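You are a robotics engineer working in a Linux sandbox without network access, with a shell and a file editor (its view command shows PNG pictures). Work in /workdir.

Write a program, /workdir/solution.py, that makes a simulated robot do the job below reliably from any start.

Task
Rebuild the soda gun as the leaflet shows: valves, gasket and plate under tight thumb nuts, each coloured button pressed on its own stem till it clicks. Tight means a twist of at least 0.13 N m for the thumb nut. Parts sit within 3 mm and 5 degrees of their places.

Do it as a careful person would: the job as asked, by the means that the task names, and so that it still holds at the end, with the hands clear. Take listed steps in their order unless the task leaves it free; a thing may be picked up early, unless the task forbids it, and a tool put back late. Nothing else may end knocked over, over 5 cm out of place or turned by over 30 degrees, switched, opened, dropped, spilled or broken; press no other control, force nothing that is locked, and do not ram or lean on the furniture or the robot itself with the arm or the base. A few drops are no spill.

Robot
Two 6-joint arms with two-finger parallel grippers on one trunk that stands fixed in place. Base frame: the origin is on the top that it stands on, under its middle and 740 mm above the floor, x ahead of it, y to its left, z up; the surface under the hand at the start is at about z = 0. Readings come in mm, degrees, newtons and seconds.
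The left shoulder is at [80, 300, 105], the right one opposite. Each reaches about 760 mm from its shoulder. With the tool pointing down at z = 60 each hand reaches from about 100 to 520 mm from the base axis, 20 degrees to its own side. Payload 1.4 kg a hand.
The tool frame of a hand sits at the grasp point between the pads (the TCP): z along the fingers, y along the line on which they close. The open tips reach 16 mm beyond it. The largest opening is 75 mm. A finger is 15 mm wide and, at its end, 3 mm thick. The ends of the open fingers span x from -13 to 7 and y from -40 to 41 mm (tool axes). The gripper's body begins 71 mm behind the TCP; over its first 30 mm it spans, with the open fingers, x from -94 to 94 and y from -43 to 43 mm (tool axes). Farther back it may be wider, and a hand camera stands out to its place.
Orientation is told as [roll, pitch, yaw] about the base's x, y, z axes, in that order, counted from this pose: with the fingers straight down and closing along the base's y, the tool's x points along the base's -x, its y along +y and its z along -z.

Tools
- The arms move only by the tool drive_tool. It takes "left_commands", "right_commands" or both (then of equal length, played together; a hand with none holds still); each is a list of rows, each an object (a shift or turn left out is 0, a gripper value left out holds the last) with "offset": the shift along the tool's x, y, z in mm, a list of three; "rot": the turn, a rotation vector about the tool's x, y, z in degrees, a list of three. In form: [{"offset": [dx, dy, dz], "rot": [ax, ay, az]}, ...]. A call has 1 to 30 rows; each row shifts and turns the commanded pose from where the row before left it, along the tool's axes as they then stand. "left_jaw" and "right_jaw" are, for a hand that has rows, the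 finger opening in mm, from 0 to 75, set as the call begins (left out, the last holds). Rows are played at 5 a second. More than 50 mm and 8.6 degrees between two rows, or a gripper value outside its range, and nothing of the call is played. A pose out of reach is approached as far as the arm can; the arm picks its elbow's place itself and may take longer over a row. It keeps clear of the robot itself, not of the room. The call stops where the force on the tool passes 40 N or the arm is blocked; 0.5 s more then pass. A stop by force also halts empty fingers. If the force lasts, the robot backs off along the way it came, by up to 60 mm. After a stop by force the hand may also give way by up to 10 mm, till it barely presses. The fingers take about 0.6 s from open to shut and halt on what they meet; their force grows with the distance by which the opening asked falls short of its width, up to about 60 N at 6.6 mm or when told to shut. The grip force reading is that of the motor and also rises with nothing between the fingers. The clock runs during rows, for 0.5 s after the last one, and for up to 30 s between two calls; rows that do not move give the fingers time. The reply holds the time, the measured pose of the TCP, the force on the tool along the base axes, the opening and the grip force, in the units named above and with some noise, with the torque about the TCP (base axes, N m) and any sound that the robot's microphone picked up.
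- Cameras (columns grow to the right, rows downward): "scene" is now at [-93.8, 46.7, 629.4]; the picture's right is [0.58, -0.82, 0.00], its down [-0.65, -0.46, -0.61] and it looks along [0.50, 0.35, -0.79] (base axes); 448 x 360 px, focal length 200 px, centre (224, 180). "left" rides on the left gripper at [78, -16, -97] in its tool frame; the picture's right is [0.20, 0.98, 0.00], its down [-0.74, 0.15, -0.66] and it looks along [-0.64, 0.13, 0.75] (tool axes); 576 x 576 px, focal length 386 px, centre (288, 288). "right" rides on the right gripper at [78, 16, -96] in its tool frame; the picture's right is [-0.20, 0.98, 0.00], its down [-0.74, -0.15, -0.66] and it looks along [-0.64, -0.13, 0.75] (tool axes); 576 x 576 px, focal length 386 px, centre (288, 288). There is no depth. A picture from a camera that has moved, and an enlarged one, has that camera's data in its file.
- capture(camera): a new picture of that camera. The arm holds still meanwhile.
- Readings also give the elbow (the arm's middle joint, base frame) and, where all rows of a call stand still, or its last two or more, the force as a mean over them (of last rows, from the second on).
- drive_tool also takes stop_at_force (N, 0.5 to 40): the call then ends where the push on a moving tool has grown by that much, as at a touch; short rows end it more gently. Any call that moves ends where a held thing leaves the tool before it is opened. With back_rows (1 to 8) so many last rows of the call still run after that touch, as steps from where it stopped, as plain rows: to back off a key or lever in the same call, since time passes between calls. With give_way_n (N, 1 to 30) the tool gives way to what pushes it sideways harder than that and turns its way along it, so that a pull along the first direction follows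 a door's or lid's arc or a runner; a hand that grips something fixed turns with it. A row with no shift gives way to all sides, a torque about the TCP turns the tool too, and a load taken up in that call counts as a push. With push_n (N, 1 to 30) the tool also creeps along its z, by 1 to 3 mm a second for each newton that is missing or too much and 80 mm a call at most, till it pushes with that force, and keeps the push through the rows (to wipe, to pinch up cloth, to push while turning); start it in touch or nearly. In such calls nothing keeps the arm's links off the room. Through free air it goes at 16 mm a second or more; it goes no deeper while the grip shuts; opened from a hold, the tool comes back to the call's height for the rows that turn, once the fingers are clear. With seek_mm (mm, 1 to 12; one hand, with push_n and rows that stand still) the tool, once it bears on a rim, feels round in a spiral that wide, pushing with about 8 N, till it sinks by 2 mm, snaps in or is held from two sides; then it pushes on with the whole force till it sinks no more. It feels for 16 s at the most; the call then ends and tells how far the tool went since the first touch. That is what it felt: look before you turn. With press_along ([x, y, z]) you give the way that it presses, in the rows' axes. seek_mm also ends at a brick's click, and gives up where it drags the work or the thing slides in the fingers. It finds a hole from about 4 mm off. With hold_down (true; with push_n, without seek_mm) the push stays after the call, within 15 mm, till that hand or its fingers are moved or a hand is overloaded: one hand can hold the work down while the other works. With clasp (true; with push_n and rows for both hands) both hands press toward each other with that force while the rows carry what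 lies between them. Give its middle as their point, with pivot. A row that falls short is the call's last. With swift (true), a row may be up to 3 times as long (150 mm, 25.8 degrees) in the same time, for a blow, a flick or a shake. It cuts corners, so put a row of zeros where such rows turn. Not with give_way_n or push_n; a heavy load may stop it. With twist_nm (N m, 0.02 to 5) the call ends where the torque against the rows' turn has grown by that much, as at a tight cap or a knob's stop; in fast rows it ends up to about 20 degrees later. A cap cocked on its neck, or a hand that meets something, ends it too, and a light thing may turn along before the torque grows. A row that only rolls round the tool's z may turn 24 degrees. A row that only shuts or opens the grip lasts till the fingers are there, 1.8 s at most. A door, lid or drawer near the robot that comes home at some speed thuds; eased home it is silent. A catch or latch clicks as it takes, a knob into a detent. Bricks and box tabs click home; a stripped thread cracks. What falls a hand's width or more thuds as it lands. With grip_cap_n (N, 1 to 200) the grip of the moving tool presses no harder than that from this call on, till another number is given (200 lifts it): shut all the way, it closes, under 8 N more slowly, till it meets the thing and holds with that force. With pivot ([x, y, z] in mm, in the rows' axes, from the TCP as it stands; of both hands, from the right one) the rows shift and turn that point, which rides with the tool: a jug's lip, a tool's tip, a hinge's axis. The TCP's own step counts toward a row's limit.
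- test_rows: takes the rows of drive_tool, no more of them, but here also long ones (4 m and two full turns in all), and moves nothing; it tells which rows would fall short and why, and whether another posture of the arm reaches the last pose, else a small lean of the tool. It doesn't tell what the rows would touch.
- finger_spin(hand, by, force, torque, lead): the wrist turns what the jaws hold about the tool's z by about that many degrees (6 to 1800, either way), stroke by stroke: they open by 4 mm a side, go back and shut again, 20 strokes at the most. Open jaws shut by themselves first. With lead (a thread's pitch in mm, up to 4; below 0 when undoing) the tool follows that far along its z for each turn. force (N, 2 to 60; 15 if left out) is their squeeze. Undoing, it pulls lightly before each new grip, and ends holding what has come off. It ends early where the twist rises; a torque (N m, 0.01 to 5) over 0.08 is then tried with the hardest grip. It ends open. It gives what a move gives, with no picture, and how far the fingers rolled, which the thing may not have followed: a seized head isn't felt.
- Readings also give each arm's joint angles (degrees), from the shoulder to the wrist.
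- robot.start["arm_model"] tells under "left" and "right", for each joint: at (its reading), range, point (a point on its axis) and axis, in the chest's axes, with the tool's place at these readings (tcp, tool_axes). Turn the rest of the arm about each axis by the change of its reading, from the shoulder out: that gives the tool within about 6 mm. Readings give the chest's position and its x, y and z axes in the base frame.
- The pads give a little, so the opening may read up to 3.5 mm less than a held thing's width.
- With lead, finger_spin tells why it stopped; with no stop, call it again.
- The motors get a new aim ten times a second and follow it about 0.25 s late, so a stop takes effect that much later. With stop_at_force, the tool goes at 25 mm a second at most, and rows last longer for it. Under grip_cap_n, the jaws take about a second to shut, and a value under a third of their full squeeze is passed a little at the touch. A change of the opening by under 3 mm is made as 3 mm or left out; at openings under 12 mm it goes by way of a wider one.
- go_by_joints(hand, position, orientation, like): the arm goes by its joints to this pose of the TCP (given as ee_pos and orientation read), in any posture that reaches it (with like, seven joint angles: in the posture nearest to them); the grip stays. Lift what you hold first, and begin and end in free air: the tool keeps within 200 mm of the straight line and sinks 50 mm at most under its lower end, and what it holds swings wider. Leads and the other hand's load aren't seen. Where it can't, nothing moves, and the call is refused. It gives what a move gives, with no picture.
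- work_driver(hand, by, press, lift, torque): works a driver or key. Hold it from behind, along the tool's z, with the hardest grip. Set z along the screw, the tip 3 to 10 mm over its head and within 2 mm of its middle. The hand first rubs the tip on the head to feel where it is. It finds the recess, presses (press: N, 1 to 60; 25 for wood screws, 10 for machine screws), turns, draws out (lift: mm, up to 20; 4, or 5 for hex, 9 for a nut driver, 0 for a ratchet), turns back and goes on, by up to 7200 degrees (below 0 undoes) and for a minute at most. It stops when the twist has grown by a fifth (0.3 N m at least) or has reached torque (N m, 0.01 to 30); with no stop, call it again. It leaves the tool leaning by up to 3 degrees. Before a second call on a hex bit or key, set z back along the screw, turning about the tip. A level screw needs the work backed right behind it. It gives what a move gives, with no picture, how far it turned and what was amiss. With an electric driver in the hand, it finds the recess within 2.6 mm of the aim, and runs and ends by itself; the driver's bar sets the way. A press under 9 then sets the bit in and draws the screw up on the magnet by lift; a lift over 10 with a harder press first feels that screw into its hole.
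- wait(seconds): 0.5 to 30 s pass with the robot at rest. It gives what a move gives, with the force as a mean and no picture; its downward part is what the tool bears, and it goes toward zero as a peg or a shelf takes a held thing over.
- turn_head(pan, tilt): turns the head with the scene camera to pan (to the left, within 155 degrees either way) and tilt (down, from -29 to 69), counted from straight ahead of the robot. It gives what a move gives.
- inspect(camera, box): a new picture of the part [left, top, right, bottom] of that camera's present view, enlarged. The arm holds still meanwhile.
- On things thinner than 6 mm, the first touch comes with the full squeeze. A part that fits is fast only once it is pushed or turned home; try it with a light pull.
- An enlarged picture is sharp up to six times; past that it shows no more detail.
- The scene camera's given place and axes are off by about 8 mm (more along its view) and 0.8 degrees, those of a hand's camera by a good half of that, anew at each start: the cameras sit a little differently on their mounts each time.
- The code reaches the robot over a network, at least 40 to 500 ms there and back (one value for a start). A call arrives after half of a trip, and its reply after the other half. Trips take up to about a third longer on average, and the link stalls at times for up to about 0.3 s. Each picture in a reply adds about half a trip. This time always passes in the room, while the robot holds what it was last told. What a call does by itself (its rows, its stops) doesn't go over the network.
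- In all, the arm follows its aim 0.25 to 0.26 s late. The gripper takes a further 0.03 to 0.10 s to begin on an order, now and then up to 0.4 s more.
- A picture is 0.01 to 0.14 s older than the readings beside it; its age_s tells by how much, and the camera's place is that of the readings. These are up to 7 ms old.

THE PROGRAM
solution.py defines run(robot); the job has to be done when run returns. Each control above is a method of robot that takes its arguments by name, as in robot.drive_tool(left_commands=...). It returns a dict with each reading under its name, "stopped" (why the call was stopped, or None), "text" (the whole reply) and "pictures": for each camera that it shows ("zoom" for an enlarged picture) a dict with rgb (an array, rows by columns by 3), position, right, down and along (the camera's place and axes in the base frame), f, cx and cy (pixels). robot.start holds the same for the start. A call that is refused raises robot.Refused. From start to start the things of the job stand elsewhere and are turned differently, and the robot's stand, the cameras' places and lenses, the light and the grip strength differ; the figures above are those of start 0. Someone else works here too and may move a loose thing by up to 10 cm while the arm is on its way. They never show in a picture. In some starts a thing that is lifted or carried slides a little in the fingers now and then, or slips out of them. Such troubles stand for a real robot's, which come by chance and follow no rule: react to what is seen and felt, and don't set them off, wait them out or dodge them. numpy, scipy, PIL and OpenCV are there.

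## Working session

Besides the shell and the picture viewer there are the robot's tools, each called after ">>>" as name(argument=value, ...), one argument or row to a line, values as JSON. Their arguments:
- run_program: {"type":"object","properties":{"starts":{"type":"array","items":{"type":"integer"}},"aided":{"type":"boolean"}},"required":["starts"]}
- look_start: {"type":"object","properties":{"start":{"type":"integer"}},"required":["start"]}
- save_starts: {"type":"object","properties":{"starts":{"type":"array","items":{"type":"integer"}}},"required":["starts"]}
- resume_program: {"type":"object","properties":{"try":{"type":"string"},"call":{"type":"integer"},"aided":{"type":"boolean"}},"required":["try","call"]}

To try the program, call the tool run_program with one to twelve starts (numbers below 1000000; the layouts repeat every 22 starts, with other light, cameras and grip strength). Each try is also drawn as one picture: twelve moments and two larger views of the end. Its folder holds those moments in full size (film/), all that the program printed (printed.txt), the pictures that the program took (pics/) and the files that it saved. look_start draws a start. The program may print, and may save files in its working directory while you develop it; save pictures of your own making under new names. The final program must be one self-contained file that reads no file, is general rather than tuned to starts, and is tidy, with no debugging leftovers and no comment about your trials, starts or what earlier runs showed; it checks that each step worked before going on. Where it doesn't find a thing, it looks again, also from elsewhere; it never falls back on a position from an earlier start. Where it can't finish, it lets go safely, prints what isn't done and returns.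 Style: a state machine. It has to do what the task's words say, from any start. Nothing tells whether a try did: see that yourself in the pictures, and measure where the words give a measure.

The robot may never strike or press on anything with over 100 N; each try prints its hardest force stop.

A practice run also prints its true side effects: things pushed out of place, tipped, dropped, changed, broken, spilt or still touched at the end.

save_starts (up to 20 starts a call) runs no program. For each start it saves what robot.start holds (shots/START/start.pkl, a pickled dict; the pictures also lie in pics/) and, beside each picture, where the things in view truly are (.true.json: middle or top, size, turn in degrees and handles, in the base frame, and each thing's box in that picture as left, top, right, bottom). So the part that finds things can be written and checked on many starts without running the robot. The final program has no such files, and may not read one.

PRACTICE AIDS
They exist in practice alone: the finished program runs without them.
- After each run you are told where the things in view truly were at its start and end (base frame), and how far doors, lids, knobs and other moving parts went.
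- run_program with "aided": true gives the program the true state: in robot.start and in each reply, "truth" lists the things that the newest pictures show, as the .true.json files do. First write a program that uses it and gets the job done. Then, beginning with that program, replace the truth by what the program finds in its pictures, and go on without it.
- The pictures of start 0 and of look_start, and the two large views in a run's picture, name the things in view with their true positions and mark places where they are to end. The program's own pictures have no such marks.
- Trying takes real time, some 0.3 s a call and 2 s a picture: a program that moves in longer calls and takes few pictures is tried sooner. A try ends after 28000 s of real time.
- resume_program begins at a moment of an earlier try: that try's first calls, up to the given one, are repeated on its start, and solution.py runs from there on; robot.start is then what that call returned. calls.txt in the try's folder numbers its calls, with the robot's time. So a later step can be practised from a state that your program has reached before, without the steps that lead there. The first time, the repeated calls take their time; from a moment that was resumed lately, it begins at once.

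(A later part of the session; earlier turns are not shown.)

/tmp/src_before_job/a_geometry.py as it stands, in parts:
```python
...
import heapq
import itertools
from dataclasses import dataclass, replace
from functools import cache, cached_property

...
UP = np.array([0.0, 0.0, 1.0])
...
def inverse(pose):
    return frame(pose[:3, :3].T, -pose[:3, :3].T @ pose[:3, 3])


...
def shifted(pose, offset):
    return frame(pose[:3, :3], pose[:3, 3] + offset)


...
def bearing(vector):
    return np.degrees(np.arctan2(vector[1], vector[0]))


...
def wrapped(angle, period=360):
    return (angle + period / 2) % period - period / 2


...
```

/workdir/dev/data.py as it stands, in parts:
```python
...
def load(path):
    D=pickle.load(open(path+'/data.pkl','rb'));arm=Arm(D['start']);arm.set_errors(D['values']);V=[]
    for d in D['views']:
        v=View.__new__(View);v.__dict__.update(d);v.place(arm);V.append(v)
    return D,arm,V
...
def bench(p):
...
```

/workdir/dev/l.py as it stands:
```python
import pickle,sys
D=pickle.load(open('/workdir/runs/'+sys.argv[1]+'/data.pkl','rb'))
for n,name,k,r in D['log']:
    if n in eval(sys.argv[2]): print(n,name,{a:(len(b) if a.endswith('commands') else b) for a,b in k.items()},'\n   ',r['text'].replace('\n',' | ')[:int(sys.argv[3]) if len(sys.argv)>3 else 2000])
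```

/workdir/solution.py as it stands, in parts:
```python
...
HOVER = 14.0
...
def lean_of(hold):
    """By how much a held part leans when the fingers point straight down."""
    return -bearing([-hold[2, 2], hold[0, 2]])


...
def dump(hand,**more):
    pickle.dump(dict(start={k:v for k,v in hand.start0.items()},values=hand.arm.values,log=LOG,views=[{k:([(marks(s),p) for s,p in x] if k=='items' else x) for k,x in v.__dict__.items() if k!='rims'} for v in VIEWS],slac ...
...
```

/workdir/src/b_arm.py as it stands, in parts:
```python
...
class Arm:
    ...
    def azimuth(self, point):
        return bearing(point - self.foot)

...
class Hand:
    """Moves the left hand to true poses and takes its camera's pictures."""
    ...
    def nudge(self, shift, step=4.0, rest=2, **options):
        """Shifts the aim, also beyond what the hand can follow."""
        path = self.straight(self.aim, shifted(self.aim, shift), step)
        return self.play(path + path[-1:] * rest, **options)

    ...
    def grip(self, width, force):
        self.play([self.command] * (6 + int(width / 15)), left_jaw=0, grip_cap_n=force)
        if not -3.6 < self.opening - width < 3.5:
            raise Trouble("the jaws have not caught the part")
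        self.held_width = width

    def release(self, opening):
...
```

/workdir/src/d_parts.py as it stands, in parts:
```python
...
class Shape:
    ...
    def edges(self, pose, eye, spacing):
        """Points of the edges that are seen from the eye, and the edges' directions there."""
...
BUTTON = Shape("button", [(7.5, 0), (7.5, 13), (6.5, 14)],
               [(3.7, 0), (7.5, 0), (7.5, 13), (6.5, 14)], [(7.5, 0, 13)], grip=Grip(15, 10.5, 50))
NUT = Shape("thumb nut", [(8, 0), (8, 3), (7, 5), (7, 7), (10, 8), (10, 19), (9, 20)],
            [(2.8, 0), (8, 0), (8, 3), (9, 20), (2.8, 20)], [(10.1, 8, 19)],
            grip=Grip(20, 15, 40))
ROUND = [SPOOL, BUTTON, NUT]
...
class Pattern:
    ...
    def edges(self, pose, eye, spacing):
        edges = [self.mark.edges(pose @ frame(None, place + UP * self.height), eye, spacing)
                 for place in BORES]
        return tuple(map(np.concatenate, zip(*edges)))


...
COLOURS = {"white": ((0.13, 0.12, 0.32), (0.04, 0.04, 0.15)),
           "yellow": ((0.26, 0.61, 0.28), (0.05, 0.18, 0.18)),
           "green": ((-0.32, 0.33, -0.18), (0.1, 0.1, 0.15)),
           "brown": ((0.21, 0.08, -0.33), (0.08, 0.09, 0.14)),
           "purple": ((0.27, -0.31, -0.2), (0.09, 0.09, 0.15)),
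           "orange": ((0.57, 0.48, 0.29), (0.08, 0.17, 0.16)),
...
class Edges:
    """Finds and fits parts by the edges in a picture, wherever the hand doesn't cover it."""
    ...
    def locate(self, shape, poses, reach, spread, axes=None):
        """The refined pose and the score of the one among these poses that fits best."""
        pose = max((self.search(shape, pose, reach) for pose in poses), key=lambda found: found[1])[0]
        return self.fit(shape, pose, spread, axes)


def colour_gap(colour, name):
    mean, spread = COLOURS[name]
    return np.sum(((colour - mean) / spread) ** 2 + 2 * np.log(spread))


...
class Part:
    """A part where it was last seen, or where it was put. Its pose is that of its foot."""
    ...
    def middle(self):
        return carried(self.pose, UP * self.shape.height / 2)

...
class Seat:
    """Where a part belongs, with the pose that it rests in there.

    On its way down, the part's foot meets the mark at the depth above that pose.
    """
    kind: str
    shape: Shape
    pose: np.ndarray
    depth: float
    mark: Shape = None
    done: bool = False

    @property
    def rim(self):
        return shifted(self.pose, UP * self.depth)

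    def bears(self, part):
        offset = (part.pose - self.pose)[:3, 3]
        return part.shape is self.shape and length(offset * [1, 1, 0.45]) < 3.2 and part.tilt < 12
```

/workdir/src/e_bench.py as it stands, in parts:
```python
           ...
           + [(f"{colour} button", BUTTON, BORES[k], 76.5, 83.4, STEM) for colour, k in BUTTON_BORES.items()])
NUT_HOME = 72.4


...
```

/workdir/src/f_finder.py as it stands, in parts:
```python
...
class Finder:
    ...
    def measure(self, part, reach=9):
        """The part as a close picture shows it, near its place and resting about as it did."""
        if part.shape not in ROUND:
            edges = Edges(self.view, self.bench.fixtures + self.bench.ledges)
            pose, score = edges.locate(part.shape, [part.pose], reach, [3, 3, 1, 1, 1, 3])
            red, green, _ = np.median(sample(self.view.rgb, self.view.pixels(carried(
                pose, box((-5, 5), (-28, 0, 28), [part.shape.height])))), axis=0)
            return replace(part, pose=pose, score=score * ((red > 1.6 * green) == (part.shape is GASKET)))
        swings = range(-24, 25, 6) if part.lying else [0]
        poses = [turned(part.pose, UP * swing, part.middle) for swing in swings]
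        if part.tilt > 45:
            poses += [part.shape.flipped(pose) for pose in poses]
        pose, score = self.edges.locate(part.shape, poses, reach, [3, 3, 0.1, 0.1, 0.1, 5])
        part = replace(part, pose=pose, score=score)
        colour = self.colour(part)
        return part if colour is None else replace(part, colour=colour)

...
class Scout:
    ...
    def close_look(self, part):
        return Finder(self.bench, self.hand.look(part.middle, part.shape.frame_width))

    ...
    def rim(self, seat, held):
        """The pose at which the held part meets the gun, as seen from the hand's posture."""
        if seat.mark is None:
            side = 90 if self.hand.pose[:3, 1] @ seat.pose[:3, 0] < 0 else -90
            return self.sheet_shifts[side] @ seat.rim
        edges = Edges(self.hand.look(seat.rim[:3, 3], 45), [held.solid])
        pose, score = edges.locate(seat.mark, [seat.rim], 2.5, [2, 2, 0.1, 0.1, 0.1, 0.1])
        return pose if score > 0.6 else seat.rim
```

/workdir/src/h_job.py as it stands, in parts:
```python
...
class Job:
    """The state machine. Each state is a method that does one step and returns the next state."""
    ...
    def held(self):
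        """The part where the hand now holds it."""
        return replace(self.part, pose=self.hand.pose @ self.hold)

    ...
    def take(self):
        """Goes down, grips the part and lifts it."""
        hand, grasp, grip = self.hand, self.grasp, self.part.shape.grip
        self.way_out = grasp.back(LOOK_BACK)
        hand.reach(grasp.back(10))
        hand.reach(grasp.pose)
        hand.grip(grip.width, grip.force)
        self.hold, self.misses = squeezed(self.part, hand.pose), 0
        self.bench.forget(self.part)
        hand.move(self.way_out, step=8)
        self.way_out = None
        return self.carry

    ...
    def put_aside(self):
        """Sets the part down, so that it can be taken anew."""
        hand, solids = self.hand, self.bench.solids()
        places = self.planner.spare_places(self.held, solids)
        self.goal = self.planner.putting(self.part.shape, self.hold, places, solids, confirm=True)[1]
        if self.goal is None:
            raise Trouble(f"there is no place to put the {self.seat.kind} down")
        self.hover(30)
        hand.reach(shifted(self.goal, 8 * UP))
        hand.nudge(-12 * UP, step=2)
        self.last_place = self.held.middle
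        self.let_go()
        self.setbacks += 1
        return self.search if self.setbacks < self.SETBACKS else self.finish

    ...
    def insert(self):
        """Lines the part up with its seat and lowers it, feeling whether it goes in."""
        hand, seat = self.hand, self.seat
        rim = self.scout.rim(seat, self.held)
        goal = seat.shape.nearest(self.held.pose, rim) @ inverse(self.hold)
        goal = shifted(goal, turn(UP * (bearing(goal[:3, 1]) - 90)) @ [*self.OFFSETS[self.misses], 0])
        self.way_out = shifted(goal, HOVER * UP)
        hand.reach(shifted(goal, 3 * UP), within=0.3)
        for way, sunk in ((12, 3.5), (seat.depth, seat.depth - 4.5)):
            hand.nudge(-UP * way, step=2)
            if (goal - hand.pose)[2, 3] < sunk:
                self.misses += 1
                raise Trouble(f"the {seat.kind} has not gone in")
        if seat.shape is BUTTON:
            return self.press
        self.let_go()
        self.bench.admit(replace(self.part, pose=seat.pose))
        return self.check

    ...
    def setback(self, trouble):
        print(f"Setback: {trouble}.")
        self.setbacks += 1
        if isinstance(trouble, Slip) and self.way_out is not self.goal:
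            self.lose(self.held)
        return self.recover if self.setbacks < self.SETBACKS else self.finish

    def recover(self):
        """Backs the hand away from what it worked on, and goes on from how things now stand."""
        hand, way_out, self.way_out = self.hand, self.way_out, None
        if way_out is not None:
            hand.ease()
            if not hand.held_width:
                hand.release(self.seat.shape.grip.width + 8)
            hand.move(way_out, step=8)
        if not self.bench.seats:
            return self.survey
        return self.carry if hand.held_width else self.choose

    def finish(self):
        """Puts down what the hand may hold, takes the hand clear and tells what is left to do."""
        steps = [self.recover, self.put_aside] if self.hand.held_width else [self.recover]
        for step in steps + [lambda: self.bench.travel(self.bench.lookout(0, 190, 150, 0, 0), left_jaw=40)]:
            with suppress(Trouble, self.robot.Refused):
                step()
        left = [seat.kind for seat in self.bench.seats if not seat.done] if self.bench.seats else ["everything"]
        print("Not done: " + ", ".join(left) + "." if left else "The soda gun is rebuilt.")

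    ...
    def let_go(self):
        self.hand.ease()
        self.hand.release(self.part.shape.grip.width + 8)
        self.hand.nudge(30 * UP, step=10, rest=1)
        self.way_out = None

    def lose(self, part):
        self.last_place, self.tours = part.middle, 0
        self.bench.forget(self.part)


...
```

```bash
cd /workdir; python3 - <<'E'
def sub(path, old, new, count=1):
    s=open(path).read(); assert old in s, (path, old); open(path,'w').write(s.replace(old,new,count))
sub('src/a_geometry.py','import itertools\n','import itertools\nfrom contextlib import suppress\n')
sub('src/d_parts.py','''    mark: Shape = None
    done: bool = False
''','''    mark: Shape = None
    fast: bool = False
    done: bool = False
''')
sub('src/e_bench.py','NUT_HOME = 72.4\n','NUT_TRAVEL = 4.9\n')
p='src/f_finder.py'
sub(p,'''            edges = Edges(self.view, self.bench.fixtures + self.bench.ledges)
            pose, score = edges.locate(''','''            pose, score = Edges(self.view).locate(''')
sub(p,'''        return pose if score > 0.6 else seat.rim
''','''        return pose if score > 0.6 else seat.rim

    def seated(self, seat):
        """The part that a close picture shows on a seat, or None."""
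        part = Part(seat.shape, seat.pose)
        finder = self.close_look(part)
        if seat.shape in ROUND:
            poses = [seat.pose] + [shifted(seat.pose, -UP * NUT_TRAVEL)] * (seat.shape is NUT)
            part = Part(seat.shape, *finder.edges.locate(seat.shape, poses, 1.5, [0.5, 0.5, 2, 1, 1, 0.1]))
        else:
            part = finder.measure(part, 2)
        return part if part.score > 0.6 and seat.bears(part) else None
''')
p='src/h_job.py'
sub(p,'''        if isinstance(trouble, Slip) and self.way_out is not self.goal:
            self.lose(self.held)
''','''        if isinstance(trouble, Slip):
            self.hold, self.last_place, self.tours = None, self.hand.pose[:3, 3], 0
''')
sub(p,'''            if not hand.held_width:
                hand.release''','''            if self.hold is None:
                hand.release''')
sub(p,'return self.carry if hand.held_width else self.choose','return self.choose if self.hold is None else self.carry')
sub(p,'''        steps = [self.recover, self.put_aside] if self.hand.held_width else [self.recover]
''','''        steps = [self.recover] if self.hold is None else [self.recover, self.put_aside]
''')
sub(p,'''        self.hand.nudge(30 * UP, step=10, rest=1)
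        self.way_out = None
''','''        self.hold = self.way_out = None
        self.hand.nudge(30 * UP, step=10, rest=1)
''')
sub(p,'''        hand.grip(grip.width, grip.force)
        self.hold = inverse(hand.pose) @ seat.pose
        return self.press
''','''        hand.grip(grip.width, grip.force)
        return self.press
''')
sub(p,'''            if (goal - hand.pose)[2, 3] < sunk:
''','''            if (goal - hand.pose)[2, 3] < sunk and not (seat.shape is BUTTON and hand.clicked):
''')
sub(p,'''        self.last_place = self.held.middle
        self.let_go()
''','''        self.last_place, self.tours = self.held.middle, 0
        self.let_go()
''')
sub(p,'''        self.way_out = shifted(goal, HOVER * UP)
''','''        self.way_out, hand.clicked = shifted(goal, HOVER * UP), False
''')
sub('src/b_arm.py','''        self.held_width = width
''','''        self.held_width, self.clicked = width, False
''')
E
mkdir -p dev/old; cp dev/harness.py dev/old/harness.py
cat > dev/harness.py <<'E'
# ---- dev harness
import pickle, time, os, json
np.set_printoptions(precision=1,suppress=True,linewidth=220)
LOG=[];VIEWS=[];NCALL=[0];TRUTH=[[]];NOTES=[]
class Spy:
    def __init__(s,robot): s.r=robot; s.start=robot.start; s.Refused=robot.Refused
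    def __getattr__(s,name):
        f=getattr(s.r,name)
        def call(**k):
            try: r=f(**k)
            finally: NCALL[0]+=1
            if 'truth' in r: TRUTH[0]=r['truth']
            LOG.append((NCALL[0],name,{a:(len(b) if a.endswith('commands') else b) for a,b in k.items()},{a:b for a,b in r.items() if a not in('pictures','truth')}))
            if name!='test_rows' and extra(r): NOTES.append('!%d %s'%(NCALL[0],' | '.join(extra(r))[:110]))
            return r
        return call
_look=Hand.look
def _spylook(self,*a,**k):
    v=_look(self,*a,**k); v.call=NCALL[0]; v.truth=TRUTH[0]; v.items=[]
    VIEWS.append({k:x for k,x in v.__dict__.items() if k not in('rgb',)}); return v
Hand.look=_spylook
_fit=Edges.fit
def _spyfit(self,shape,pose,*a,**k):
    p,s=_fit(self,shape,pose,*a,**k); self.view.items.append((getattr(shape,'name','bores'),p,s)); return p,s
Edges.fit=_spyfit
def extra(r): return [l for l in r['text'].split('\n') if l.startswith(('stopped','heard')) or 'out of reach' in l or 'left the tool' in l]
def wrap(cls,name,tell):
    f=getattr(cls,name)
    def g(self,*a,**k):
        r=f(self,*a,**k); NOTES.append(tell(self,r,*a)); return r
    setattr(cls,name,g)
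def last(): 
    it=VIEWS[-1]['items']; return '%.2f'%max(i[2] for i in it) if it else '-'
def margin(p):
    if p.colour is None: return ''
    g=sorted(colour_gap(p.colour,n) for n in COLOURS); return ' col %.0f/%.0f'%(g[0],g[1]-g[0])
wrap(Scout,'confirm',lambda s,r,p,*a:'confirm@%d %s %s'%(NCALL[0],last(),'NONE at %s'%p.middle if r is None else '%s %s t%.0f%s'%(r.middle.round(),(r.middle-p.middle),r.tilt,margin(r))))
wrap(Scout,'identify',lambda s,r,g:'ident@%d %s %.2f->%s %s'%(NCALL[0],g.middle.round(),g.score,last(),'-' if r is None else '%s t%.0f'%(r.kind,r.tilt)))
wrap(Scout,'gauge',lambda s,r,p,h:'gauge@%d %s %s'%(NCALL[0],last(),'NONE' if r is None else '%s lean %.1f->%.1f'%((r-h)[:3,3],lean_of(h),lean_of(r))))
wrap(Scout,'rim',lambda s,r,seat,h:'rim@%d %s %s'%(NCALL[0],last(),(r-seat.rim)[:3,3]))
wrap(Scout,'seated',lambda s,r,seat:'seated@%d %s %s'%(NCALL[0],last(),'NONE' if r is None else '%s t%.1f'%((r.pose-seat.pose)[:3,3],r.tilt)))
wrap(Planner,'taking',lambda s,g,p,seat:'grasp y%.0f p%d r%d a%d%s o%d'%(wrapped(bearing(g.pose[:3,1])-90-s.arm.azimuth(p.middle)),g.pitch,g.roll,g.aside,' sl'*g.slanted,g.opening))
_ease=Hand.ease
def _spyease(self):
    if JOB and JOB[0].hold is not None: NOTES.append('down %s od %.0f F%s'%((JOB[0].held.pose-JOB[0].seat.pose)[:3,3],self.overdrive,self.reply['left_ft_force']))
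    _ease(self)
Hand.ease=_spyease
JOB=[]
class _P(pickle.Pickler):
    def persistent_id(s,o):
        if isinstance(o,Spy): return 'robot'
        if isinstance(o,(Shape,Pattern)) and any(o is x for x in globals().values()): return 'g:'+[k for k,x in globals().items() if x is o][0]
        if isinstance(o,type) and globals().get(o.__name__) is o and o.__module__==Hand.__module__: return 'g:'+o.__name__
class _U(pickle.Unpickler):
    def persistent_load(s,k): return s.robot if k=='robot' else globals()[k[2:]]
def save(job,state):
    job.hand.reply={k:v for k,v in job.hand.reply.items() if k!='pictures'}
    with open('ck%d.pkl'%NCALL[0],'wb') as f: _P(f).dump((job,state))
def light(start):
    s=dict(start); s['pictures']={'left':start['pictures']['left']}; return s
def resume(robot,path,call):
    u=_U(open('/workdir/runs/%s/ck%d.pkl'%(path,call),'rb'));u.robot=Spy(robot);u.robot.start=pickle.load(open('/workdir/runs/'+path+'/data.pkl','rb'))['start'];NCALL[0]=call
    return u.load()
def drive(job,state):
    JOB[:]=[job];line=[];t0=time.time()
    def flush():
        if line: print('  '+' '.join(line),flush=True); line.clear()
    try:
        while state is not None:
            name=state.__name__
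            if name in('choose','carry','search','recover'): save(job,name)
            if name in('choose','search','recover'): flush()
            line.append('%s:%d'%(name.upper(),NCALL[0]))
            try: state=state()
            except (Trouble,job.robot.Refused) as e:
                line+=['[%s]'%n for n in NOTES];NOTES.clear();flush();state=job.setback(e)
            line+=['[%s]'%n for n in NOTES];NOTES.clear()
            if name=='survey': line.append('\n  '+'; '.join('%s %s %.2f%s'%(p.kind,p.middle.round(),p.score,margin(p)) for p in job.bench.parts)+' shifts %s'%[(m@job.bench.gun.pose-job.bench.gun.pose)[:3,3] for m in job.scout.sheet_shifts.values()]+' gun %s'%job.bench.gun.pose[:2,3])
    finally:
        line+=['[%s]'%n for n in NOTES];flush();print('calls',NCALL[0],'real %.0f cpu %.0f'%(time.time()-t0,time.process_time()))
        pickle.dump(dict(start=light(job.robot.start),values=job.hand.arm.values,log=LOG,views=VIEWS),open('data.pkl','wb'))
def run(robot):
    if 'arm_model' in robot.start: job=Job(Spy(robot)); return drive(job,job.survey)
    path,call=open('/workdir/dev/resume.txt').read().split()[:2]
    job,state=resume(robot,path,int(call)); drive(job,getattr(job,state))
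E
cat > dev/build.sh <<'E'
#!/bin/bash
cd /workdir; for f in src/[a-y]_*.py; do sed -e :a -e '/^\n*$/{$d;N;ba' -e '}' $f; echo; echo; done > solution.py
cat dev/harness.py "$@" >> solution.py; python3 -m py_compile solution.py && rm -rf __pycache__
E
dev/build.sh; python3 -m pyflakes solution.py 2>&1 | head; ls runs/022_start0/pics | head -8; head -5 runs/022_start0/calls.txt; python3 - <<'E'
import pickle
D=pickle.load(open('/workdir/runs/022_start0/data.pkl','rb'))
print(D['log'][0][3].keys()); print(D['start'].keys())
E
```

```text
python3.13: No module named pyflakes
589_zoom.json
589_zoom.png
601_zoom.json
601_zoom.png
602_zoom.json
602_zoom.png
687_zoom.json
687_zoom.png
1 1.7 s drive_tool
2 1.9 s capture
3 4.2 s drive_tool
4 4.5 s capture
5 5.0 s inspect
dict_keys(['stopped', 'text', 'time', 'left_ee_pos', 'left_orientation', 'left_ft_force', 'left_mean force', 'left_wrist_torque', 'left_opening', 'left_gripper_force', 'left_joint angles', 'left_elbow', 'right_ee_pos', 'right_orientation', 'right_ft_force', 'right_mean force', 'right_wrist_torque', 'right_opening', 'right_gripper_force', 'right_joint angles', 'right_elbow', "left joints allow a turn about the tool's z of", 'chest position', 'chest axes', 'head pan, tilt'])
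dict_keys(['stopped', 'text', 'time', 'left_ee_pos', 'left_orientation', 'left_ft_force', 'left_wrist_torque', 'left_opening', 'left_gripper_force', 'left_joint angles', 'left_elbow', 'right_ee_pos', 'right_orientation', 'right_ft_force', 'right_wrist_torque', 'right_opening', 'right_gripper_force', 'right_joint angles', 'right_elbow', 'chest position', 'chest axes', 'head pan, tilt', 'truth', 'pictures', 'arm_model'])
```

>>> run_program(
  starts=[0,1],
  aided=true,
)

```text
start 0: the program ran to its end; ended at 1677 s after 895 calls; force stops 0; side effects: none; picture: runs/023_start0/film.png
truly, at the start (base frame, mm): valve spool middle [417.0, 306.0, 19.0], turned 62.0 degrees; valve spool middle [502.0, 554.0, 19.0], turned 111.0 degrees; valve spool middle [485.0, 513.0, 19.0], turned -64.0 degrees; gun gasket middle [475.0, 329.0, 13.0], turned -89.0 degrees; button plate middle [458.0, 100.0, 14.0], turned -87.0 degrees; thumb nut middle [218.0, 182.0, 10.0], turned 172.0 degrees; bar torch middle [398.0, -389.0, 54.0], turned -30.0 degrees; snuffer lid middle [475.0, -245.0, 35.0], turned -90.0 degrees; serving slate middle [360.0, -225.0, 9.0], turned -90.0 degrees; gasket rest middle [475.0, 329.0, 6.0], turned -89.0 degrees; brass chimney middle [255.0, -255.0, 14.0], turned -90.0 degrees; valve holder middle [370.0, 495.0, 9.0], turned -90.0 degrees; rim seal middle [255.0, -155.0, 6.0], turned -90.0 degrees; soda gun leaflet middle [632.0, 274.0, 133.0], turned -90.0 degrees; smoke top middle [475.0, -105.0, 18.0], turned -90.0 degrees; plate rest middle [458.0, 100.0, 6.0], turned -87.0 degrees
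truly, at the end (base frame, mm): valve spool middle [375.0, 322.0, 65.0], turned 51.0 degrees; gun gasket middle [360.0, 281.0, 67.0], turned 90.0 degrees; button plate middle [359.0, 280.0, 70.0], turned 90.0 degrees; thumb nut middle [360.0, 204.0, 82.0], turned 72.0 degrees; thumb nut middle [360.0, 356.0, 82.0], turned -176.0 degrees; brown button middle [375.0, 322.0, 83.0], turned 116.0 degrees; green button middle [375.0, 294.0, 83.0], turned -76.0 degrees; red button middle [345.0, 322.0, 83.0], turned 45.0 degrees; blue button middle [345.0, 294.0, 83.0], turned 23.0 degrees; bar torch middle [398.0, -389.0, 54.0], turned -30.0 degrees; snuffer lid middle [475.0, -245.0, 35.0], turned -90.0 degrees; serving slate middle [360.0, -225.0, 9.0], turned -90.0 degrees; brass chimney middle [255.0, -255.0, 14.0], turned -90.0 degrees; rim seal middle [255.0, -155.0, 6.0], turned -90.0 degrees; smoke top middle [475.0, -105.0, 18.0], turned -90.0 degrees; smoker leaflet middle [629.0, -225.0, 133.0], turned -90.0 degrees
0.3]
The green button is in place.
  CHOOSE:714 APPROACH:714 [grasp y120 p8 r0 a0 o27] AIM:716 [confirm@718 1.02 [258.  29.   7.] [ 0.3  0.1 -0.1] t0 col -6/92] TAKE:718 CARRY:731 GAUGE:733 [gauge@734 0.79 [ 0.4 -0.3  0.4] lean -7.9->-7.7] INSERT:734 [rim@735 1.05 [-0.6 -0.5 -0. ]] PRESS:738 [!739 heard: snap] [down [ 0.9 -1.2 -1.1] od 13 F[2.1, 1.7, 8.7]] CHECK:742 [seated@743 1.03 [-0.6 -0.2  0.1] t0.3]
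The brown button is in place.
  CHOOSE:743 APPROACH:743 [grasp y0 p0 r0 a0 o27] AIM:746 [confirm@748 1.08 [187. 114.   7.] [ 0.9 -0.6 -0. ] t0 col -8/9] TAKE:748 CARRY:754 GAUGE:756 [gauge@757 0.74 [-0.6 -0.3  0.4] lean 0.0->0.2] INSERT:757 [rim@758 1.13 [-0.1  0.  -0. ]] PRESS:766 [!768 heard: snap] [down [ 0.9  0.2 -1.1] od 18 F[2.2, 0.4, 9.0]] CHECK:771 [seated@772 0.95 [ 0.  -0.1 -0.1] t0.1]
The purple button is in place.
  CHOOSE:772 APPROACH:772 [grasp y-45 p0 r0 a0 o27] AIM:774 [confirm@776 1.06 [275. 215.   7.] [ 1.  -0.7 -0. ] t0 col -11/31] TAKE:776 CARRY:785 GAUGE:787 [gauge@788 0.75 [-0.4 -0.2  0.5] lean 0.1->0.3] INSERT:788 [rim@789 0.97 [ 0.2  0.3 -0. ]] PRESS:797 [!798 heard: snap] [down [ 1.  -0.4 -1.1] od 13 F[3.7, 0.3, 9.2]] CHECK:801 [seated@802 0.92 [-0.  -0.2  0.1] t0.1]
The orange button is in place.
  CHOOSE:802 APPROACH:802 [grasp y-120 p0 r0 a0 o27] AIM:804 [confirm@806 1.08 [473. 572.   7.] [-0.4  0.1 -0. ] t0 col -11/29] TAKE:806 CARRY:813 GAUGE:815 [gauge@816 0.79 [ 0.9 -0.2 -0.4] lean -0.0->0.3] INSERT:816 [rim@817 1.07 [ 0.3 -0.4  0. ]] PRESS:825 [!826 heard: snap] [down [ 1.  -0.6 -0.8] od 14 F[1.5, 0.0, 10.0]] CHECK:829 [seated@830 0.97 [-0.1 -0.2 -0.1] t0.2]
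The blue button is in place.
  CHOOSE:830 APPROACH:830 [grasp y45 p0 r0 a0 o27] AIM:832 [confirm@834 1.08 [213.  76.   7.] [-0.1 -0.3 -0. ] t0 col -13/27] TAKE:834 CARRY:847 GAUGE:849 [gauge@850 0.82 [-0.5 -0.2 -0. ] lean 0.3->0.7] INSERT:850 [rim@851 1.10 [-0.1  0.1 -0. ]] PRESS:859 [!860 heard: snap] [down [ 1.   0.1 -1.2] od 12 F[3.6, 0.0, 9.9]] CHECK:863 [seated@864 0.95 [ 0.1  0.1 -0.1] t0.1]
The red button is in place.
  CHOOSE:864 APPROACH:864 [grasp y105 p0 r0 a0 o27] AIM:866 [confirm@868 1.05 [336.  22.   7.] [-0.  -0.1 -0. ] t0 col -11/28] TAKE:868 CARRY:881 GAUGE:883 [gauge@884 0.77 [-1.3 -0.3  0.3] lean -0.0->-0.0] INSERT:884 [rim@885 1.20 [-0.1  0.2  0. ]] PRESS:889 [!890 heard: snap] [down [ 0.7 -0.  -0.7] od 13 F[2.0, -0.6, 8.6]] CHECK:893 [seated@894 0.96 [ 0.  -0.2  0.1] t0.2]
The soda gun is rebuilt.
  CHOOSE:894 FINISH:894
calls 895 real 2142 cpu 71

start 1: the program ran to its end; ended at 5152 s after 23915 calls; force stops 0; side effects: none; picture: runs/023_start1/film.png
truly, at the start (base frame, mm): valve spool middle [480.0, 454.0, 19.0], turned 5.0 degrees; gun gasket middle [466.0, 322.0, 13.0], turned -85.0 degrees; button plate middle [472.0, 72.0, 14.0], turned -92.0 degrees; green button middle [443.0, 205.0, 7.0], turned -11.0 degrees; bar torch middle [398.0, -389.0, 54.0], turned -30.0 degrees; gasket rest middle [466.0, 322.0, 6.0], turned -85.0 degrees; snuffer lid middle [475.0, -245.0, 35.0], turned -90.0 degrees; serving slate middle [360.0, -225.0, 9.0], turned -90.0 degrees; brass chimney middle [255.0, -255.0, 14.0], turned -90.0 degrees; soda gun leaflet middle [624.0, 281.0, 133.0], turned -89.0 degrees; valve holder middle [370.0, 495.0, 9.0], turned -90.0 degrees; rim seal middle [255.0, -155.0, 6.0], turned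 -90.0 degrees; smoke top middle [475.0, -105.0, 18.0], turned -90.0 degrees; smoker leaflet middle [629.0, -225.0, 133.0], turned -90.0 degrees; plate rest middle [472.0, 72.0, 6.0], turned -92.0 degrees; ice block middle [380.0, -45.0, 22.0], turned -78.0 degrees
truly, at the end (base frame, mm): valve spool middle [481.0, 534.0, 19.0], turned 54.0 degrees; gun gasket middle [466.0, 322.0, 13.0], turned -85.0 degrees; button plate middle [472.0, 72.0, 14.0], turned -92.0 degrees; bar torch middle [398.0, -389.0, 54.0], turned -30.0 degrees; snuffer lid middle [475.0, -245.0, 35.0], turned -90.0 degrees; serving slate middle [360.0, -225.0, 9.0], turned -90.0 degrees; valve holder middle [370.0, 495.0, 9.0], turned -90.0 degrees; brass chimney middle [255.0, -255.0, 14.0], turned -90.0 degrees; rim seal middle [255.0, -155.0, 6.0], turned -90.0 degrees; smoke top middle [475.0, -105.0, 18.0], turned -90.0 degrees; smoker leaflet middle [629.0, -225.0, 133.0], turned -90.0 degrees; ice block middle [380.0, -45.0, 22.0], turned -78.0 degrees; ice dish middle [380.0, -45.0, 5.0], turned -90.0 degrees; soda gun leaflet middle [624.0, 281.0, 133.0], turned -89.0 degrees; rocks glass middle [270.0, -45.0, 42.0], turned -90.0 degrees
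t0] TAKE:240 CARRY:245 GAUGE:247 [gauge@248 0.88 [-1.2 -0.1  0.5] lean -0.1->0.4] INSERT:248 [rim@249 1.13 [0.3 0.1 0. ]]
Setback: the valve has not gone in.
The valve is in place.
  RECOVER:256 [down [-0.3  1.2 18.4] od 7 F[3.0, 0.9, 6.5]] CARRY:258 GAUGE:260 [gauge@261 0.88 [ 0.2 -0.1 -0.5] lean 0.4->0.2] INSERT:261 [rim@262 1.09 [ 0.6 -0.1  0. ]] [down [ 1.8  0.5 -1.4] od 7 F[1.2, -0.4, 4.0]] CHECK:273 [seated@274 1.24 [ 0.7  0.8 -0.3] t0.4]
The valve is in place.
  CHOOSE:274 APPROACH:274 [grasp y-45 p0 r0 a0 o19] AIM:276 [confirm@278 1.38 [466. 451.  19.] [0.6 0.3 0. ] t0] TAKE:278 CARRY:284 GAUGE:286 [gauge@287 1.06 [-1.3 -0.2 -0.3] lean 0.4->0.4] INSERT:287 [rim@288 1.09 [ 0.1 -0.1  0. ]] [down [ 1.3  0.1 -1.1] od 8 F[2.3, -0.7, 5.9]] CHECK:299 [seated@300 1.17 [ 0.6  0.1 -0.1] t0.3]
  CHOOSE:300 APPROACH:300 [grasp y0 p-8 r0 a0 o19] AIM:302 [confirm@304 1.35 [472. 533.  19.] [3.5 1.8 0.1] t0] TAKE:304
Setback: something is in the hand's way.
  RECOVER:307
Setback: a place is out of reach.
  RECOVER:309
  CHOOSE:309 APPROACH:309 [grasp y15 p-8 r0 a0 sl o19] AIM:311 [confirm@313 1.27 [470. 533.  19.] [-1.5  0.8  0.1] t0] TAKE:313
Setback: something is in the hand's way.
  RECOVER:316
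  CHOOSE:319 APPROACH:319
Setback: there is no way to take the valve.
  RECOVER:2464
  CHOOSE:2464 APPROACH:2464
Setback: there is no way to take the valve.
  RECOVER:4609
  CHOOSE:4609 APPROACH:4609
Setback: there is no way to take the valve.
  RECOVER:6754
  CHOOSE:6754 APPROACH:6754
Setback: there is no way to take the valve.
  RECOVER:8899
  CHOOSE:8899 APPROACH:8899
Setback: there is no way to take the valve.
  RECOVER:11044
  CHOOSE:11044 APPROACH:11044
Setback: there is no way to take the valve.
  RECOVER:13189
  CHOOSE:13189 APPROACH:13189
Setback: there is no way to take the valve.
  RECOVER:15334
  CHOOSE:15334 APPROACH:15334
Setback: there is no way to take the valve.
  RECOVER:17479
  CHOOSE:17479 APPROACH:17479
Setback: there is no way to take the valve.
  RECOVER:19624
  CHOOSE:19624 APPROACH:19624
Setback: there is no way to take the valve.
  RECOVER:21769
  CHOOSE:21769 APPROACH:21769
Setback: there is no way to take the valve.
Not done: valve, gasket, plate, thumb nut, thumb nut, white button, yellow button, green button, brown button, purple button, orange button, blue button, red button.
  FINISH:23914 [!23915 left hand out of reach, approached as far as the arm can: row 2 (row 2: joint 4 at its end (1 is at the should]
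calls 23915 real 10754 cpu 2466
```

```bash
cd /workdir; cat runs/023_start0/printed.txt | head -40 | cut -c1-900; echo; head -12 runs/023_start1/printed.txt | cut -c1-900; python3 dev/l.py 023_start1 'range(301,322)' 700 | grep -v '^$' | sed 's/right_.*chest axes[^|]*|//' | cut -c1-700
```

```text
  SURVEY:0 
  gasket [478. 331.  13.] 1.00; plate [462. 102.  14.] 1.00; yellow button [298. 261.   7.] 1.01 col -11/18; red button [336.  23.   7.] 0.95 col -13/14; green button [258.  29.   7.] 0.95 col -13/56; blue button [213.  76.   7.] 0.95 col -13/29; brown button [186. 115.   7.] 0.91 col -13/19; thumb nut [221. 184.  10.] 0.97; purple button [274. 216.   7.] 0.99 col -13/17; valve [145. 225.  18.] 0.91; thumb nut [237. 291.  10.] 0.97; white button [275. 360.   7.] 1.04 col -16/17; valve [170. 495.  19.] 1.02; valve [199. 498.  18.] 0.98; valve [242. 534.  18.] 1.02; valve [414. 590.  18.] 0.99; valve [488. 516.  19.] 0.96; orange button [473. 572.   7.] 1.00 col -11/24; valve [505. 556.  19.] 0.97; valve [420. 308.  18.] 1.07 shifts [array([ 0.5, -0.2,  0. ]), array([ 0.5, -0.1, -0.2])] gun [363.3 282.1]
The valve is in place.
  CHOOSE:70 APPROACH:70 [grasp y15 p0 r0 a0 o19] AIM:72 [ident@74 [421. 308.  18.] 1.01->1.33 valve t0] [confirm@75 1.31 [420. 308.  18.] [ 0.3  0.2 -0. ] t0] TAKE:75 CARRY:86 GAUGE:88 [gauge@89 0.94 [ 0.5 -0.5 -1.7] lean 0.1->0.6] INSERT:89 [rim@90 1.10 [0.3 0.2 0. ]] [down [0.3 0.  1. ] od 9 F[0.7, 1.3, 4.7]] CHECK:101 [seated@102 1.42 [ 0.3  0.2 -0. ] t0.6]
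The valve is in place.
  CHOOSE:102 APPROACH:102 [grasp y0 p0 r0 a0 o19] AIM:104 [confirm@106 1.35 [170. 496.  18.] [ 0.1  1.  -0. ] t0] TAKE:106 CARRY:115 GAUGE:117 [gauge@118 0.82 [ 0.2 -0.4 -1.1] lean -0.1->0.3] INSERT:118 [rim@119 1.12 [ 0.2 -0.2  0. ]] [down [ 0.3 -0.8  0.1] od 9 F[0.8, 1.1, 7.4]] CHECK:126 [seated@127 1.41 [ 0.3 -0.5  0.1] t0.5]
The valve is in place.
  CHOOSE:127 APPROACH:127 [grasp y0 p0 r0 a0 o19] AIM:129 [confirm@131 1.37 [243. 535.  19.] [0.4 0.8 0. ] t0] TAKE:131 CARRY:140 GAUGE:142 [gauge@143 0.70 [ 0.1 -0.4 -1.1] lean -0.1->0.3] INSERT:143 [rim@144 1.13 [ 0.1 -0.   0. ]] [down [ 0.1 -0.   0. ] od 11 F[4.3, -1.2, 9.4]] CHECK:155 [seated@156 1.38 [0.1 0.1 0. ] t0.3]
The valve is in place.
  CHOOSE:156 APPROACH:156 [grasp y0 p-8 r0 a0 o19] AIM:158 [confirm@160 1.36 [416. 590.  18.] [ 1.2 -0.4 -0. ] t0] TAKE:160 CARRY:171 GAUGE:173 [gauge@174 1.04 [ 0.2 -0.4 -1. ] lean 8.0->8.6] INSERT:174 [rim@175 1.13 [0.6 0.2 0. ]] [down [ 0.1 -0.3  0.3] od 9 F[2.3, -0.5, 7.7]] CHECK:186 [seated@187 1.40 [ 0.4  0.  -0.5] t0.3]
The valve is in place.
  CHOOSE:187 APPROACH:187 [grasp y0 p0 r0 a0 o19] AIM:189 [confirm@191 1.36 [199. 499.  19.] [0.3 0.8 0. ] t0] TAKE:191 CARRY:204 GAUGE:206 [gauge@207 1.18 [ 0.8 -0.5 -1.6] lean 0.3->-0.1] INSERT:207 [rim@208 1.11 [0.1 0.1 0. ]] [down [0.2 0.1 0.7] od 10 F[1.8, -0.1, 6.9]] CHECK:219 [seated@220 1.31 [-0.   0.8  0. ] t0.5]
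  CHOOSE:220 APPROACH:220 [grasp y0 p-16 r0 a0 sl o19] AIM:222 [ident@224 [505. 556.  18.] 1.18->1.36 valve t0] [confirm@225 1.36 [505. 556.  18.] [ 0.1  0.5 -0. ] t0] TAKE:225 CARRY:238 PUT_ASIDE:238 [down [-158.2  196.3  -46.5] od 2 F[-0.1, 0.0, 0.9]]
  SEARCH:250 [ident@253 [188. 490.  18.] 1.08->1.37 valve t0]
The valve is in place.
  CHOOSE:253 APPROACH:253 [grasp y0 p0 r0 a0 o19] AIM:255 [confirm@257 1.37 [189. 491.  18.] [0.5 0.6 0. ] t0] TAKE:257 CARRY:264 GAUGE:266 [gauge@267 0.86 [ 0.3 -0.4 -1.1] lean -0.4->0.1] INSERT:267 [rim@268 1.10 [0.3 0.4 0. ]] [down [0.5 0.2 0.2] od 9 F[2.9, -0.4, 5.7]] CHECK:279 [seated@280 1.36 [ 0.3  0.4 -0. ] t0.4]
The valve is in place.
  CHOOSE:280 APPROACH:280 [grasp y0 p-16 r0 a0 o19] AIM:282 [ident@284 [472. 569.   7.] 0.72->1.09 orange button t0] [confirm@285 1.41 [489. 516.  18.] [ 0.8  0.1 -0. ] t0] TAKE:285 CARRY:299 GAUGE:301 [gauge@302 1.15 [ 0.5 -0.4 -1.1] lean 15.8->16.9] INSERT:302 [rim@303 1.13 [-0.1 -0.1  0. ]] [down [ 0.8 -0.2 -0.1] od 8 F[-0.5, 0.1, 5.8]] CHECK:314 [seated@315 1.36 [ 0.3 -0.3 -0.3] t0.1]
The valve is in place.
  CHOOSE:315 APPROACH:315 [grasp y45 p0 r0 a0 o19] AIM:317 [confirm@319 1.43 [146. 225.  18.] [ 0.5 -0.3 -0. ] t0] TAKE:319 CARRY:330 GAUGE:332 [gauge@333 0.88 [ 0.6 -0.6 -1.4] lean 0.1->0.6] INSERT:333 [rim@334 1.13 [ 0.2 -0.3  0. ]] [down [-0.1  0.1  1.1] od 9 F[2.5, -0.4, 7.2]] CHECK:345 [seated@346 1.26 [ 0.5  0.2 -0.1] t0.3]
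The gasket is in place.
  CHOOSE:346 APPROACH:346 [grasp y87 p0 r0 a0 o69] AIM:348 [confirm@350 1.40 [478. 331.  13.] [ 0.1  0.1 -0.1] t0] TAKE:350 CARRY:360 GAUGE:363 [gauge@364 1.35 [ 0.1 -0.3 -0. ] lean -0.0->-0.0] INSERT:364 [rim@364 1.35 [ 0.4 -0.2  0. ]] [down [1.2 0.6 1.4] od 10 F[2.2, 0.0, 7.7]] CHECK:375 [seated@376 1.00 [0.3 0.7 0.1] t0.5]
  CHOOSE:376 APPROACH:376 [grasp y119 p0 r0 a0 o69] AIM:379 [confirm@381 1.38 [462. 102.  14.] [ 0.2 -0.3 -0.3] t0] TAKE:381
Setback: something is in the hand's way.
  RECOVER:384
The plate is in place.
  CHOOSE:387 APPROACH:387 [grasp y119 p0 r0 a0 o69] AIM:389 [confirm@391 1.38 [462. 102.  14.] [-0.2 -0.4 -0.1] t0] TAKE:391 CARRY:402 GAUGE:405 [gauge@406 1.27 [-0.2 -0.3  0.3] lean 0.0->0.0] INSERT:406 [rim@406 1.27 [ 0.4 -0.2  0. ]] [down [ 1.  -0.3  2.1] od 10 F[2.0, -0.9, 8.1]] CHECK:417 [seated@418 0.98 [-0.7 -0.2 -0. ] t0.1]
The thumb nut is in place.
  CHOOSE:418 APPROACH:418 [grasp y0 p0 r0 a0 o32] AIM:420 [confirm@422 1.05 [222. 183.  10.] [ 0.8 -0.3 -0. ] t0] TAKE:422 CARRY:432 GAUGE:434 [gauge@435 1.04 [-0.7 -0.3  0.2] lean -0.0->0.1] INSERT:435 [rim@436 0.99 [ 0.8 -0.3  0. ]] [down [ 1.  -0.5 -0.4] od 9 F[4.0, 0.8, 7.8]] CHECK:447 [seated@448 1.01 [-0.1 -0.6  0.4] t0.1] REGRIP:448 TIGHTEN:452 [!521 stopped in row 24 (left hand): the torque grew by the amount asked; the commanded pose is now the measured one] CHECK:530 [seated@531 0.87 [ 0.  -0.1 -4.6] t0.1]
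The thumb nut is in place.
  CHOOSE:531 APPROACH:531 [grasp y-60 p0 r0 a0 o32] AIM:533 [confirm@535 1.02 [237. 291.  10.] [0.4 0.2 0. ] t0] TAKE:535 CARRY:546 GAUGE:548 [gauge@549 1.02 [-0.7 -0.3  0.3] lean 0.1->0.3] INSERT:549 [rim@550 0.82 [ 0.6  0.2 -0. ]] [down [ 0.8 -0.1 -0.4] od 8 F[3.1, -0.4, 6.3]] CHECK:561 [seated@562 0.97 [-0.4  0.1  0.5] t0.1] REGRIP:562 TIGHTEN:565 [!643 stopped in row 24 (left hand): the torque grew by the amount asked; the commanded pose is now the measured one] CHECK:650 [seated@651 0.92 [-0.  -0.1 -4.7] t0.1]
The white button is in place.
  CHOOSE:651 APPROACH:651 [grasp y60 p0 r0 a0 o27] AIM:653 [confirm@655 1.10 [275. 360.   7.] [ 0.3 -0.1  0. ] t0 col -16/21] TAKE:655 CARRY:660 GAUGE:662 [gauge@663 0.75 [-1.  -0.2  0.1] lean -0.1->0.3] INSERT:663 [rim@664 1.14 [ 0.1  0.3 -0. ]] PRESS:672 [!673 heard: snap] [down [ 0.8 -0.4 -1.2] od 12 F[3.2, 0.1, 9.6]] CHECK:676 [seated@677 0.93 [-0.3 -0.5  0. ] t0.2]
The yellow button is in place.
  CHOOSE:677 APPROACH:677 [grasp y-120 p8 r0 a0 o27] AIM:679 [confirm@681 1.09 [300. 260.   7.] [ 1.2 -0.3  0. ] t0 col -8/22] TAKE:681 CARRY:695 GAUGE:698 [gauge@699 0.78 [ 0.7 -0.3 -0.1] lean -8.1->-7.7] INSERT:699 [rim@700 0.84 [-0.5  0.3  0. ]] PRESS:708 [!710 heard: snap] [down [ 1.1 -0.4 -0.9] od 18 F[1.7, 1.9, 9.8]] CHECK:713 [seated@714 1.09 [-0.9 -0.   0.1] t0.3]
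The green button is in place.
  CHOOSE:714 APPROACH:714 [grasp y120 p8 r0 a0 o27] AIM:716 [confirm@718 1.02 [258.  29.   7.] [ 0.3  0.1 -0.1] t0 col -6/92] TAKE:718 CARRY:731 GAUGE:733 [gauge@734 0.79 [ 0.4 -0.3  0.4] lean -7.9->-7.7] INSERT:734 [rim@735 1.05 [-0.6 -0.5 -0. ]] PRESS:738 [!739 heard: snap] [down [ 0.9 -1.2 -1.1] od 13 F[2.1, 1.7, 8.7]] CHECK:742 [seated@743 1.03 [-0.6 -0.2  0.1] t0.3]
The brown button is in place.
  CHOOSE:743 APPROACH:743 [grasp y0 p0 r0 a0 o27] AIM:746 [confirm@748 1.08 [187. 114.   7.] [ 0.9 -0.6 -0. ] t0 col -8/9] TAKE:748 CARRY:754 GAUGE:756 [gauge@757 0.74 [-0.6 -0.3  0.4] lean 0.0->0.2] INSERT:757 [rim@758 1.13 [-0.1  0.  -0. ]] PRESS:766 [!768 heard: snap] [down [ 0.9  0.2 -1.1] od 18 F[2.2, 0.4, 9.0]] CHECK:771 [seated@772 0.95 [ 0.  -0.1 -0.1] t0.1]
The purple button is in place.

  SURVEY:0 
  gasket [451. 318.  13.] 1.00; plate [455.  68.  14.] 1.00; valve [291. 186.  18.] 0.87; valve [468. 531.  18.] 0.87; thumb nut [275. 242.  10.] 1.01; valve [466. 450.  18.] 0.90; yellow button [297.  57.   7.] 0.98 col -12/18; valve [259. 184.  18.] 0.97; valve [255. 139.  19.] 0.94; green button [427. 201.   7.] 0.97 col -13/44; red button [136. 197.   7.] 0.95 col -11/22; purple button [142. 120.   7.] 0.91 col -13/21; valve [231. 222.  18.] 0.93; white button [153. 256.   7.] 1.01 col -16/17; valve [172. 336.  19.] 0.94; thumb nut [219. 271.  10.] 0.96; blue button [120. 340.   7.] 0.89 col -10/38; brown button [206. 378.   7.] 0.90 col -13/18; orange button [220. 595.   7.] 0.95 col -10/52; valve [320. 570.  18.] 0.95 shifts [array([ 0.8, -0.5, -0. ]), array([ 0.9,  0.4, -0.1])] gun [344.8 276.7]
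The valve is in place.
  CHOOSE:69 APPROACH:69 [grasp y-15 p0 r0 a0 o19] AIM:71 [confirm@73 1.31 [260. 183.  18.] [ 0.7 -0.9 -0. ] t0] TAKE:73 CARRY:86 GAUGE:88 [gauge@89 0.86 [-0.8 -0.1  0.5] lean -0.2->0.2] INSERT:89 [rim@90 1.13 [ 0.3 -0.   0. ]] [down [ 1.4  0.4 -1.4] od 7 F[2.0, 0.0, 5.4]] CHECK:101 [seated@102 1.34 [ 0.8  0.4 -0.1] t0.7]
The valve is in place.
  CHOOSE:102 APPROACH:102 [grasp y0 p0 r0 a0 o19] AIM:104 [confirm@106 1.34 [321. 571.  18.] [ 1.2  0.9 -0. ] t0] TAKE:106 CARRY:116 GAUGE:118 [gauge@119 0.78 [-0.5 -0.1  0.4] lean -0.3->0.1] INSERT:119 [rim@120 1.13 [0.6 0.  0. ]] [down [ 2.2 -0.1 -1.1] od 7 F[3.0, -0.2, 7.2]] CHECK:131 [seated@132 1.42 [0.5 0.  0.9] t0.5]
  CHOOSE:132 APPROACH:132 [grasp y30 p0 r0 a0 o19] AIM:134 [ident@136 [173. 338.  18.] 0.97->1.30 valve t0] [confirm@137 1.28 [173. 338.  18.] [ 0.4  1.4 -0. ] t0] TAKE:137 CARRY:146 GAUGE:148 [gauge@149 0.91 [-0.7 -0.2  0.7] lean 0.1->0.5] INSERT:149 [rim@150 1.13 [0.2 0.2 0. ]]
Setback: the valve has not gone in.
The valve is in place.
  RECOVER:156 [down [ 1.2 -0.5 17.2] od 6 F[2.8, -0.4, 3.7]] CARRY:158 GAUGE:160 [gauge@161 0.88 [-0.1  0.1  0.2] lean 0.5->0.6] INSERT:161 [rim@162 1.12 [0.4 0.  0. ]] [down [ 1.9 -0.3 -1.6] od 8 F[2.5, -0.5, 4.8]] CHECK:173 [seated@174 1.33 [ 0.6 -0.   0.7] t0.6]
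The valve is in place.
  CHOOSE:174 APPROACH:174 [grasp y0 p0 r0 a0 o19] AIM:176 [ident@178 [292. 185.  18.] 1.04->1.36 valve t0] [confirm@179 1.36 [255. 138.  18.] [ 0.2 -1.3 -0. ] t0] TAKE:179 CARRY:190 GAUGE:192 [gauge@193 0.89 [-0.6 -0.2 -0.2] lean -0.3->-0.0] INSERT:193 [rim@194 1.12 [ 0.4 -0.4  0. ]] [down [ 1.1  0.1 -1. ] od 8 F[2.4, -1.1, 7.3]] CHECK:205 [seated@206 1.44 [ 0.4 -0.3  0. ] t0.7]Traceback (most recent call last):
  File "/workdir/dev/l.py", line 4, in <module>
    if n in eval(sys.argv[2]): print(n,name,{a:(len(b) if a.endswith('commands') else b) for a,b in k.items()},'\n   ',r['text'].replace('\n',' | ')[:int(sys.argv[3]) if len(sys.argv)>3 else 2000])
                                                ~~~^^^
TypeError: object of type 'int' has no len()
```

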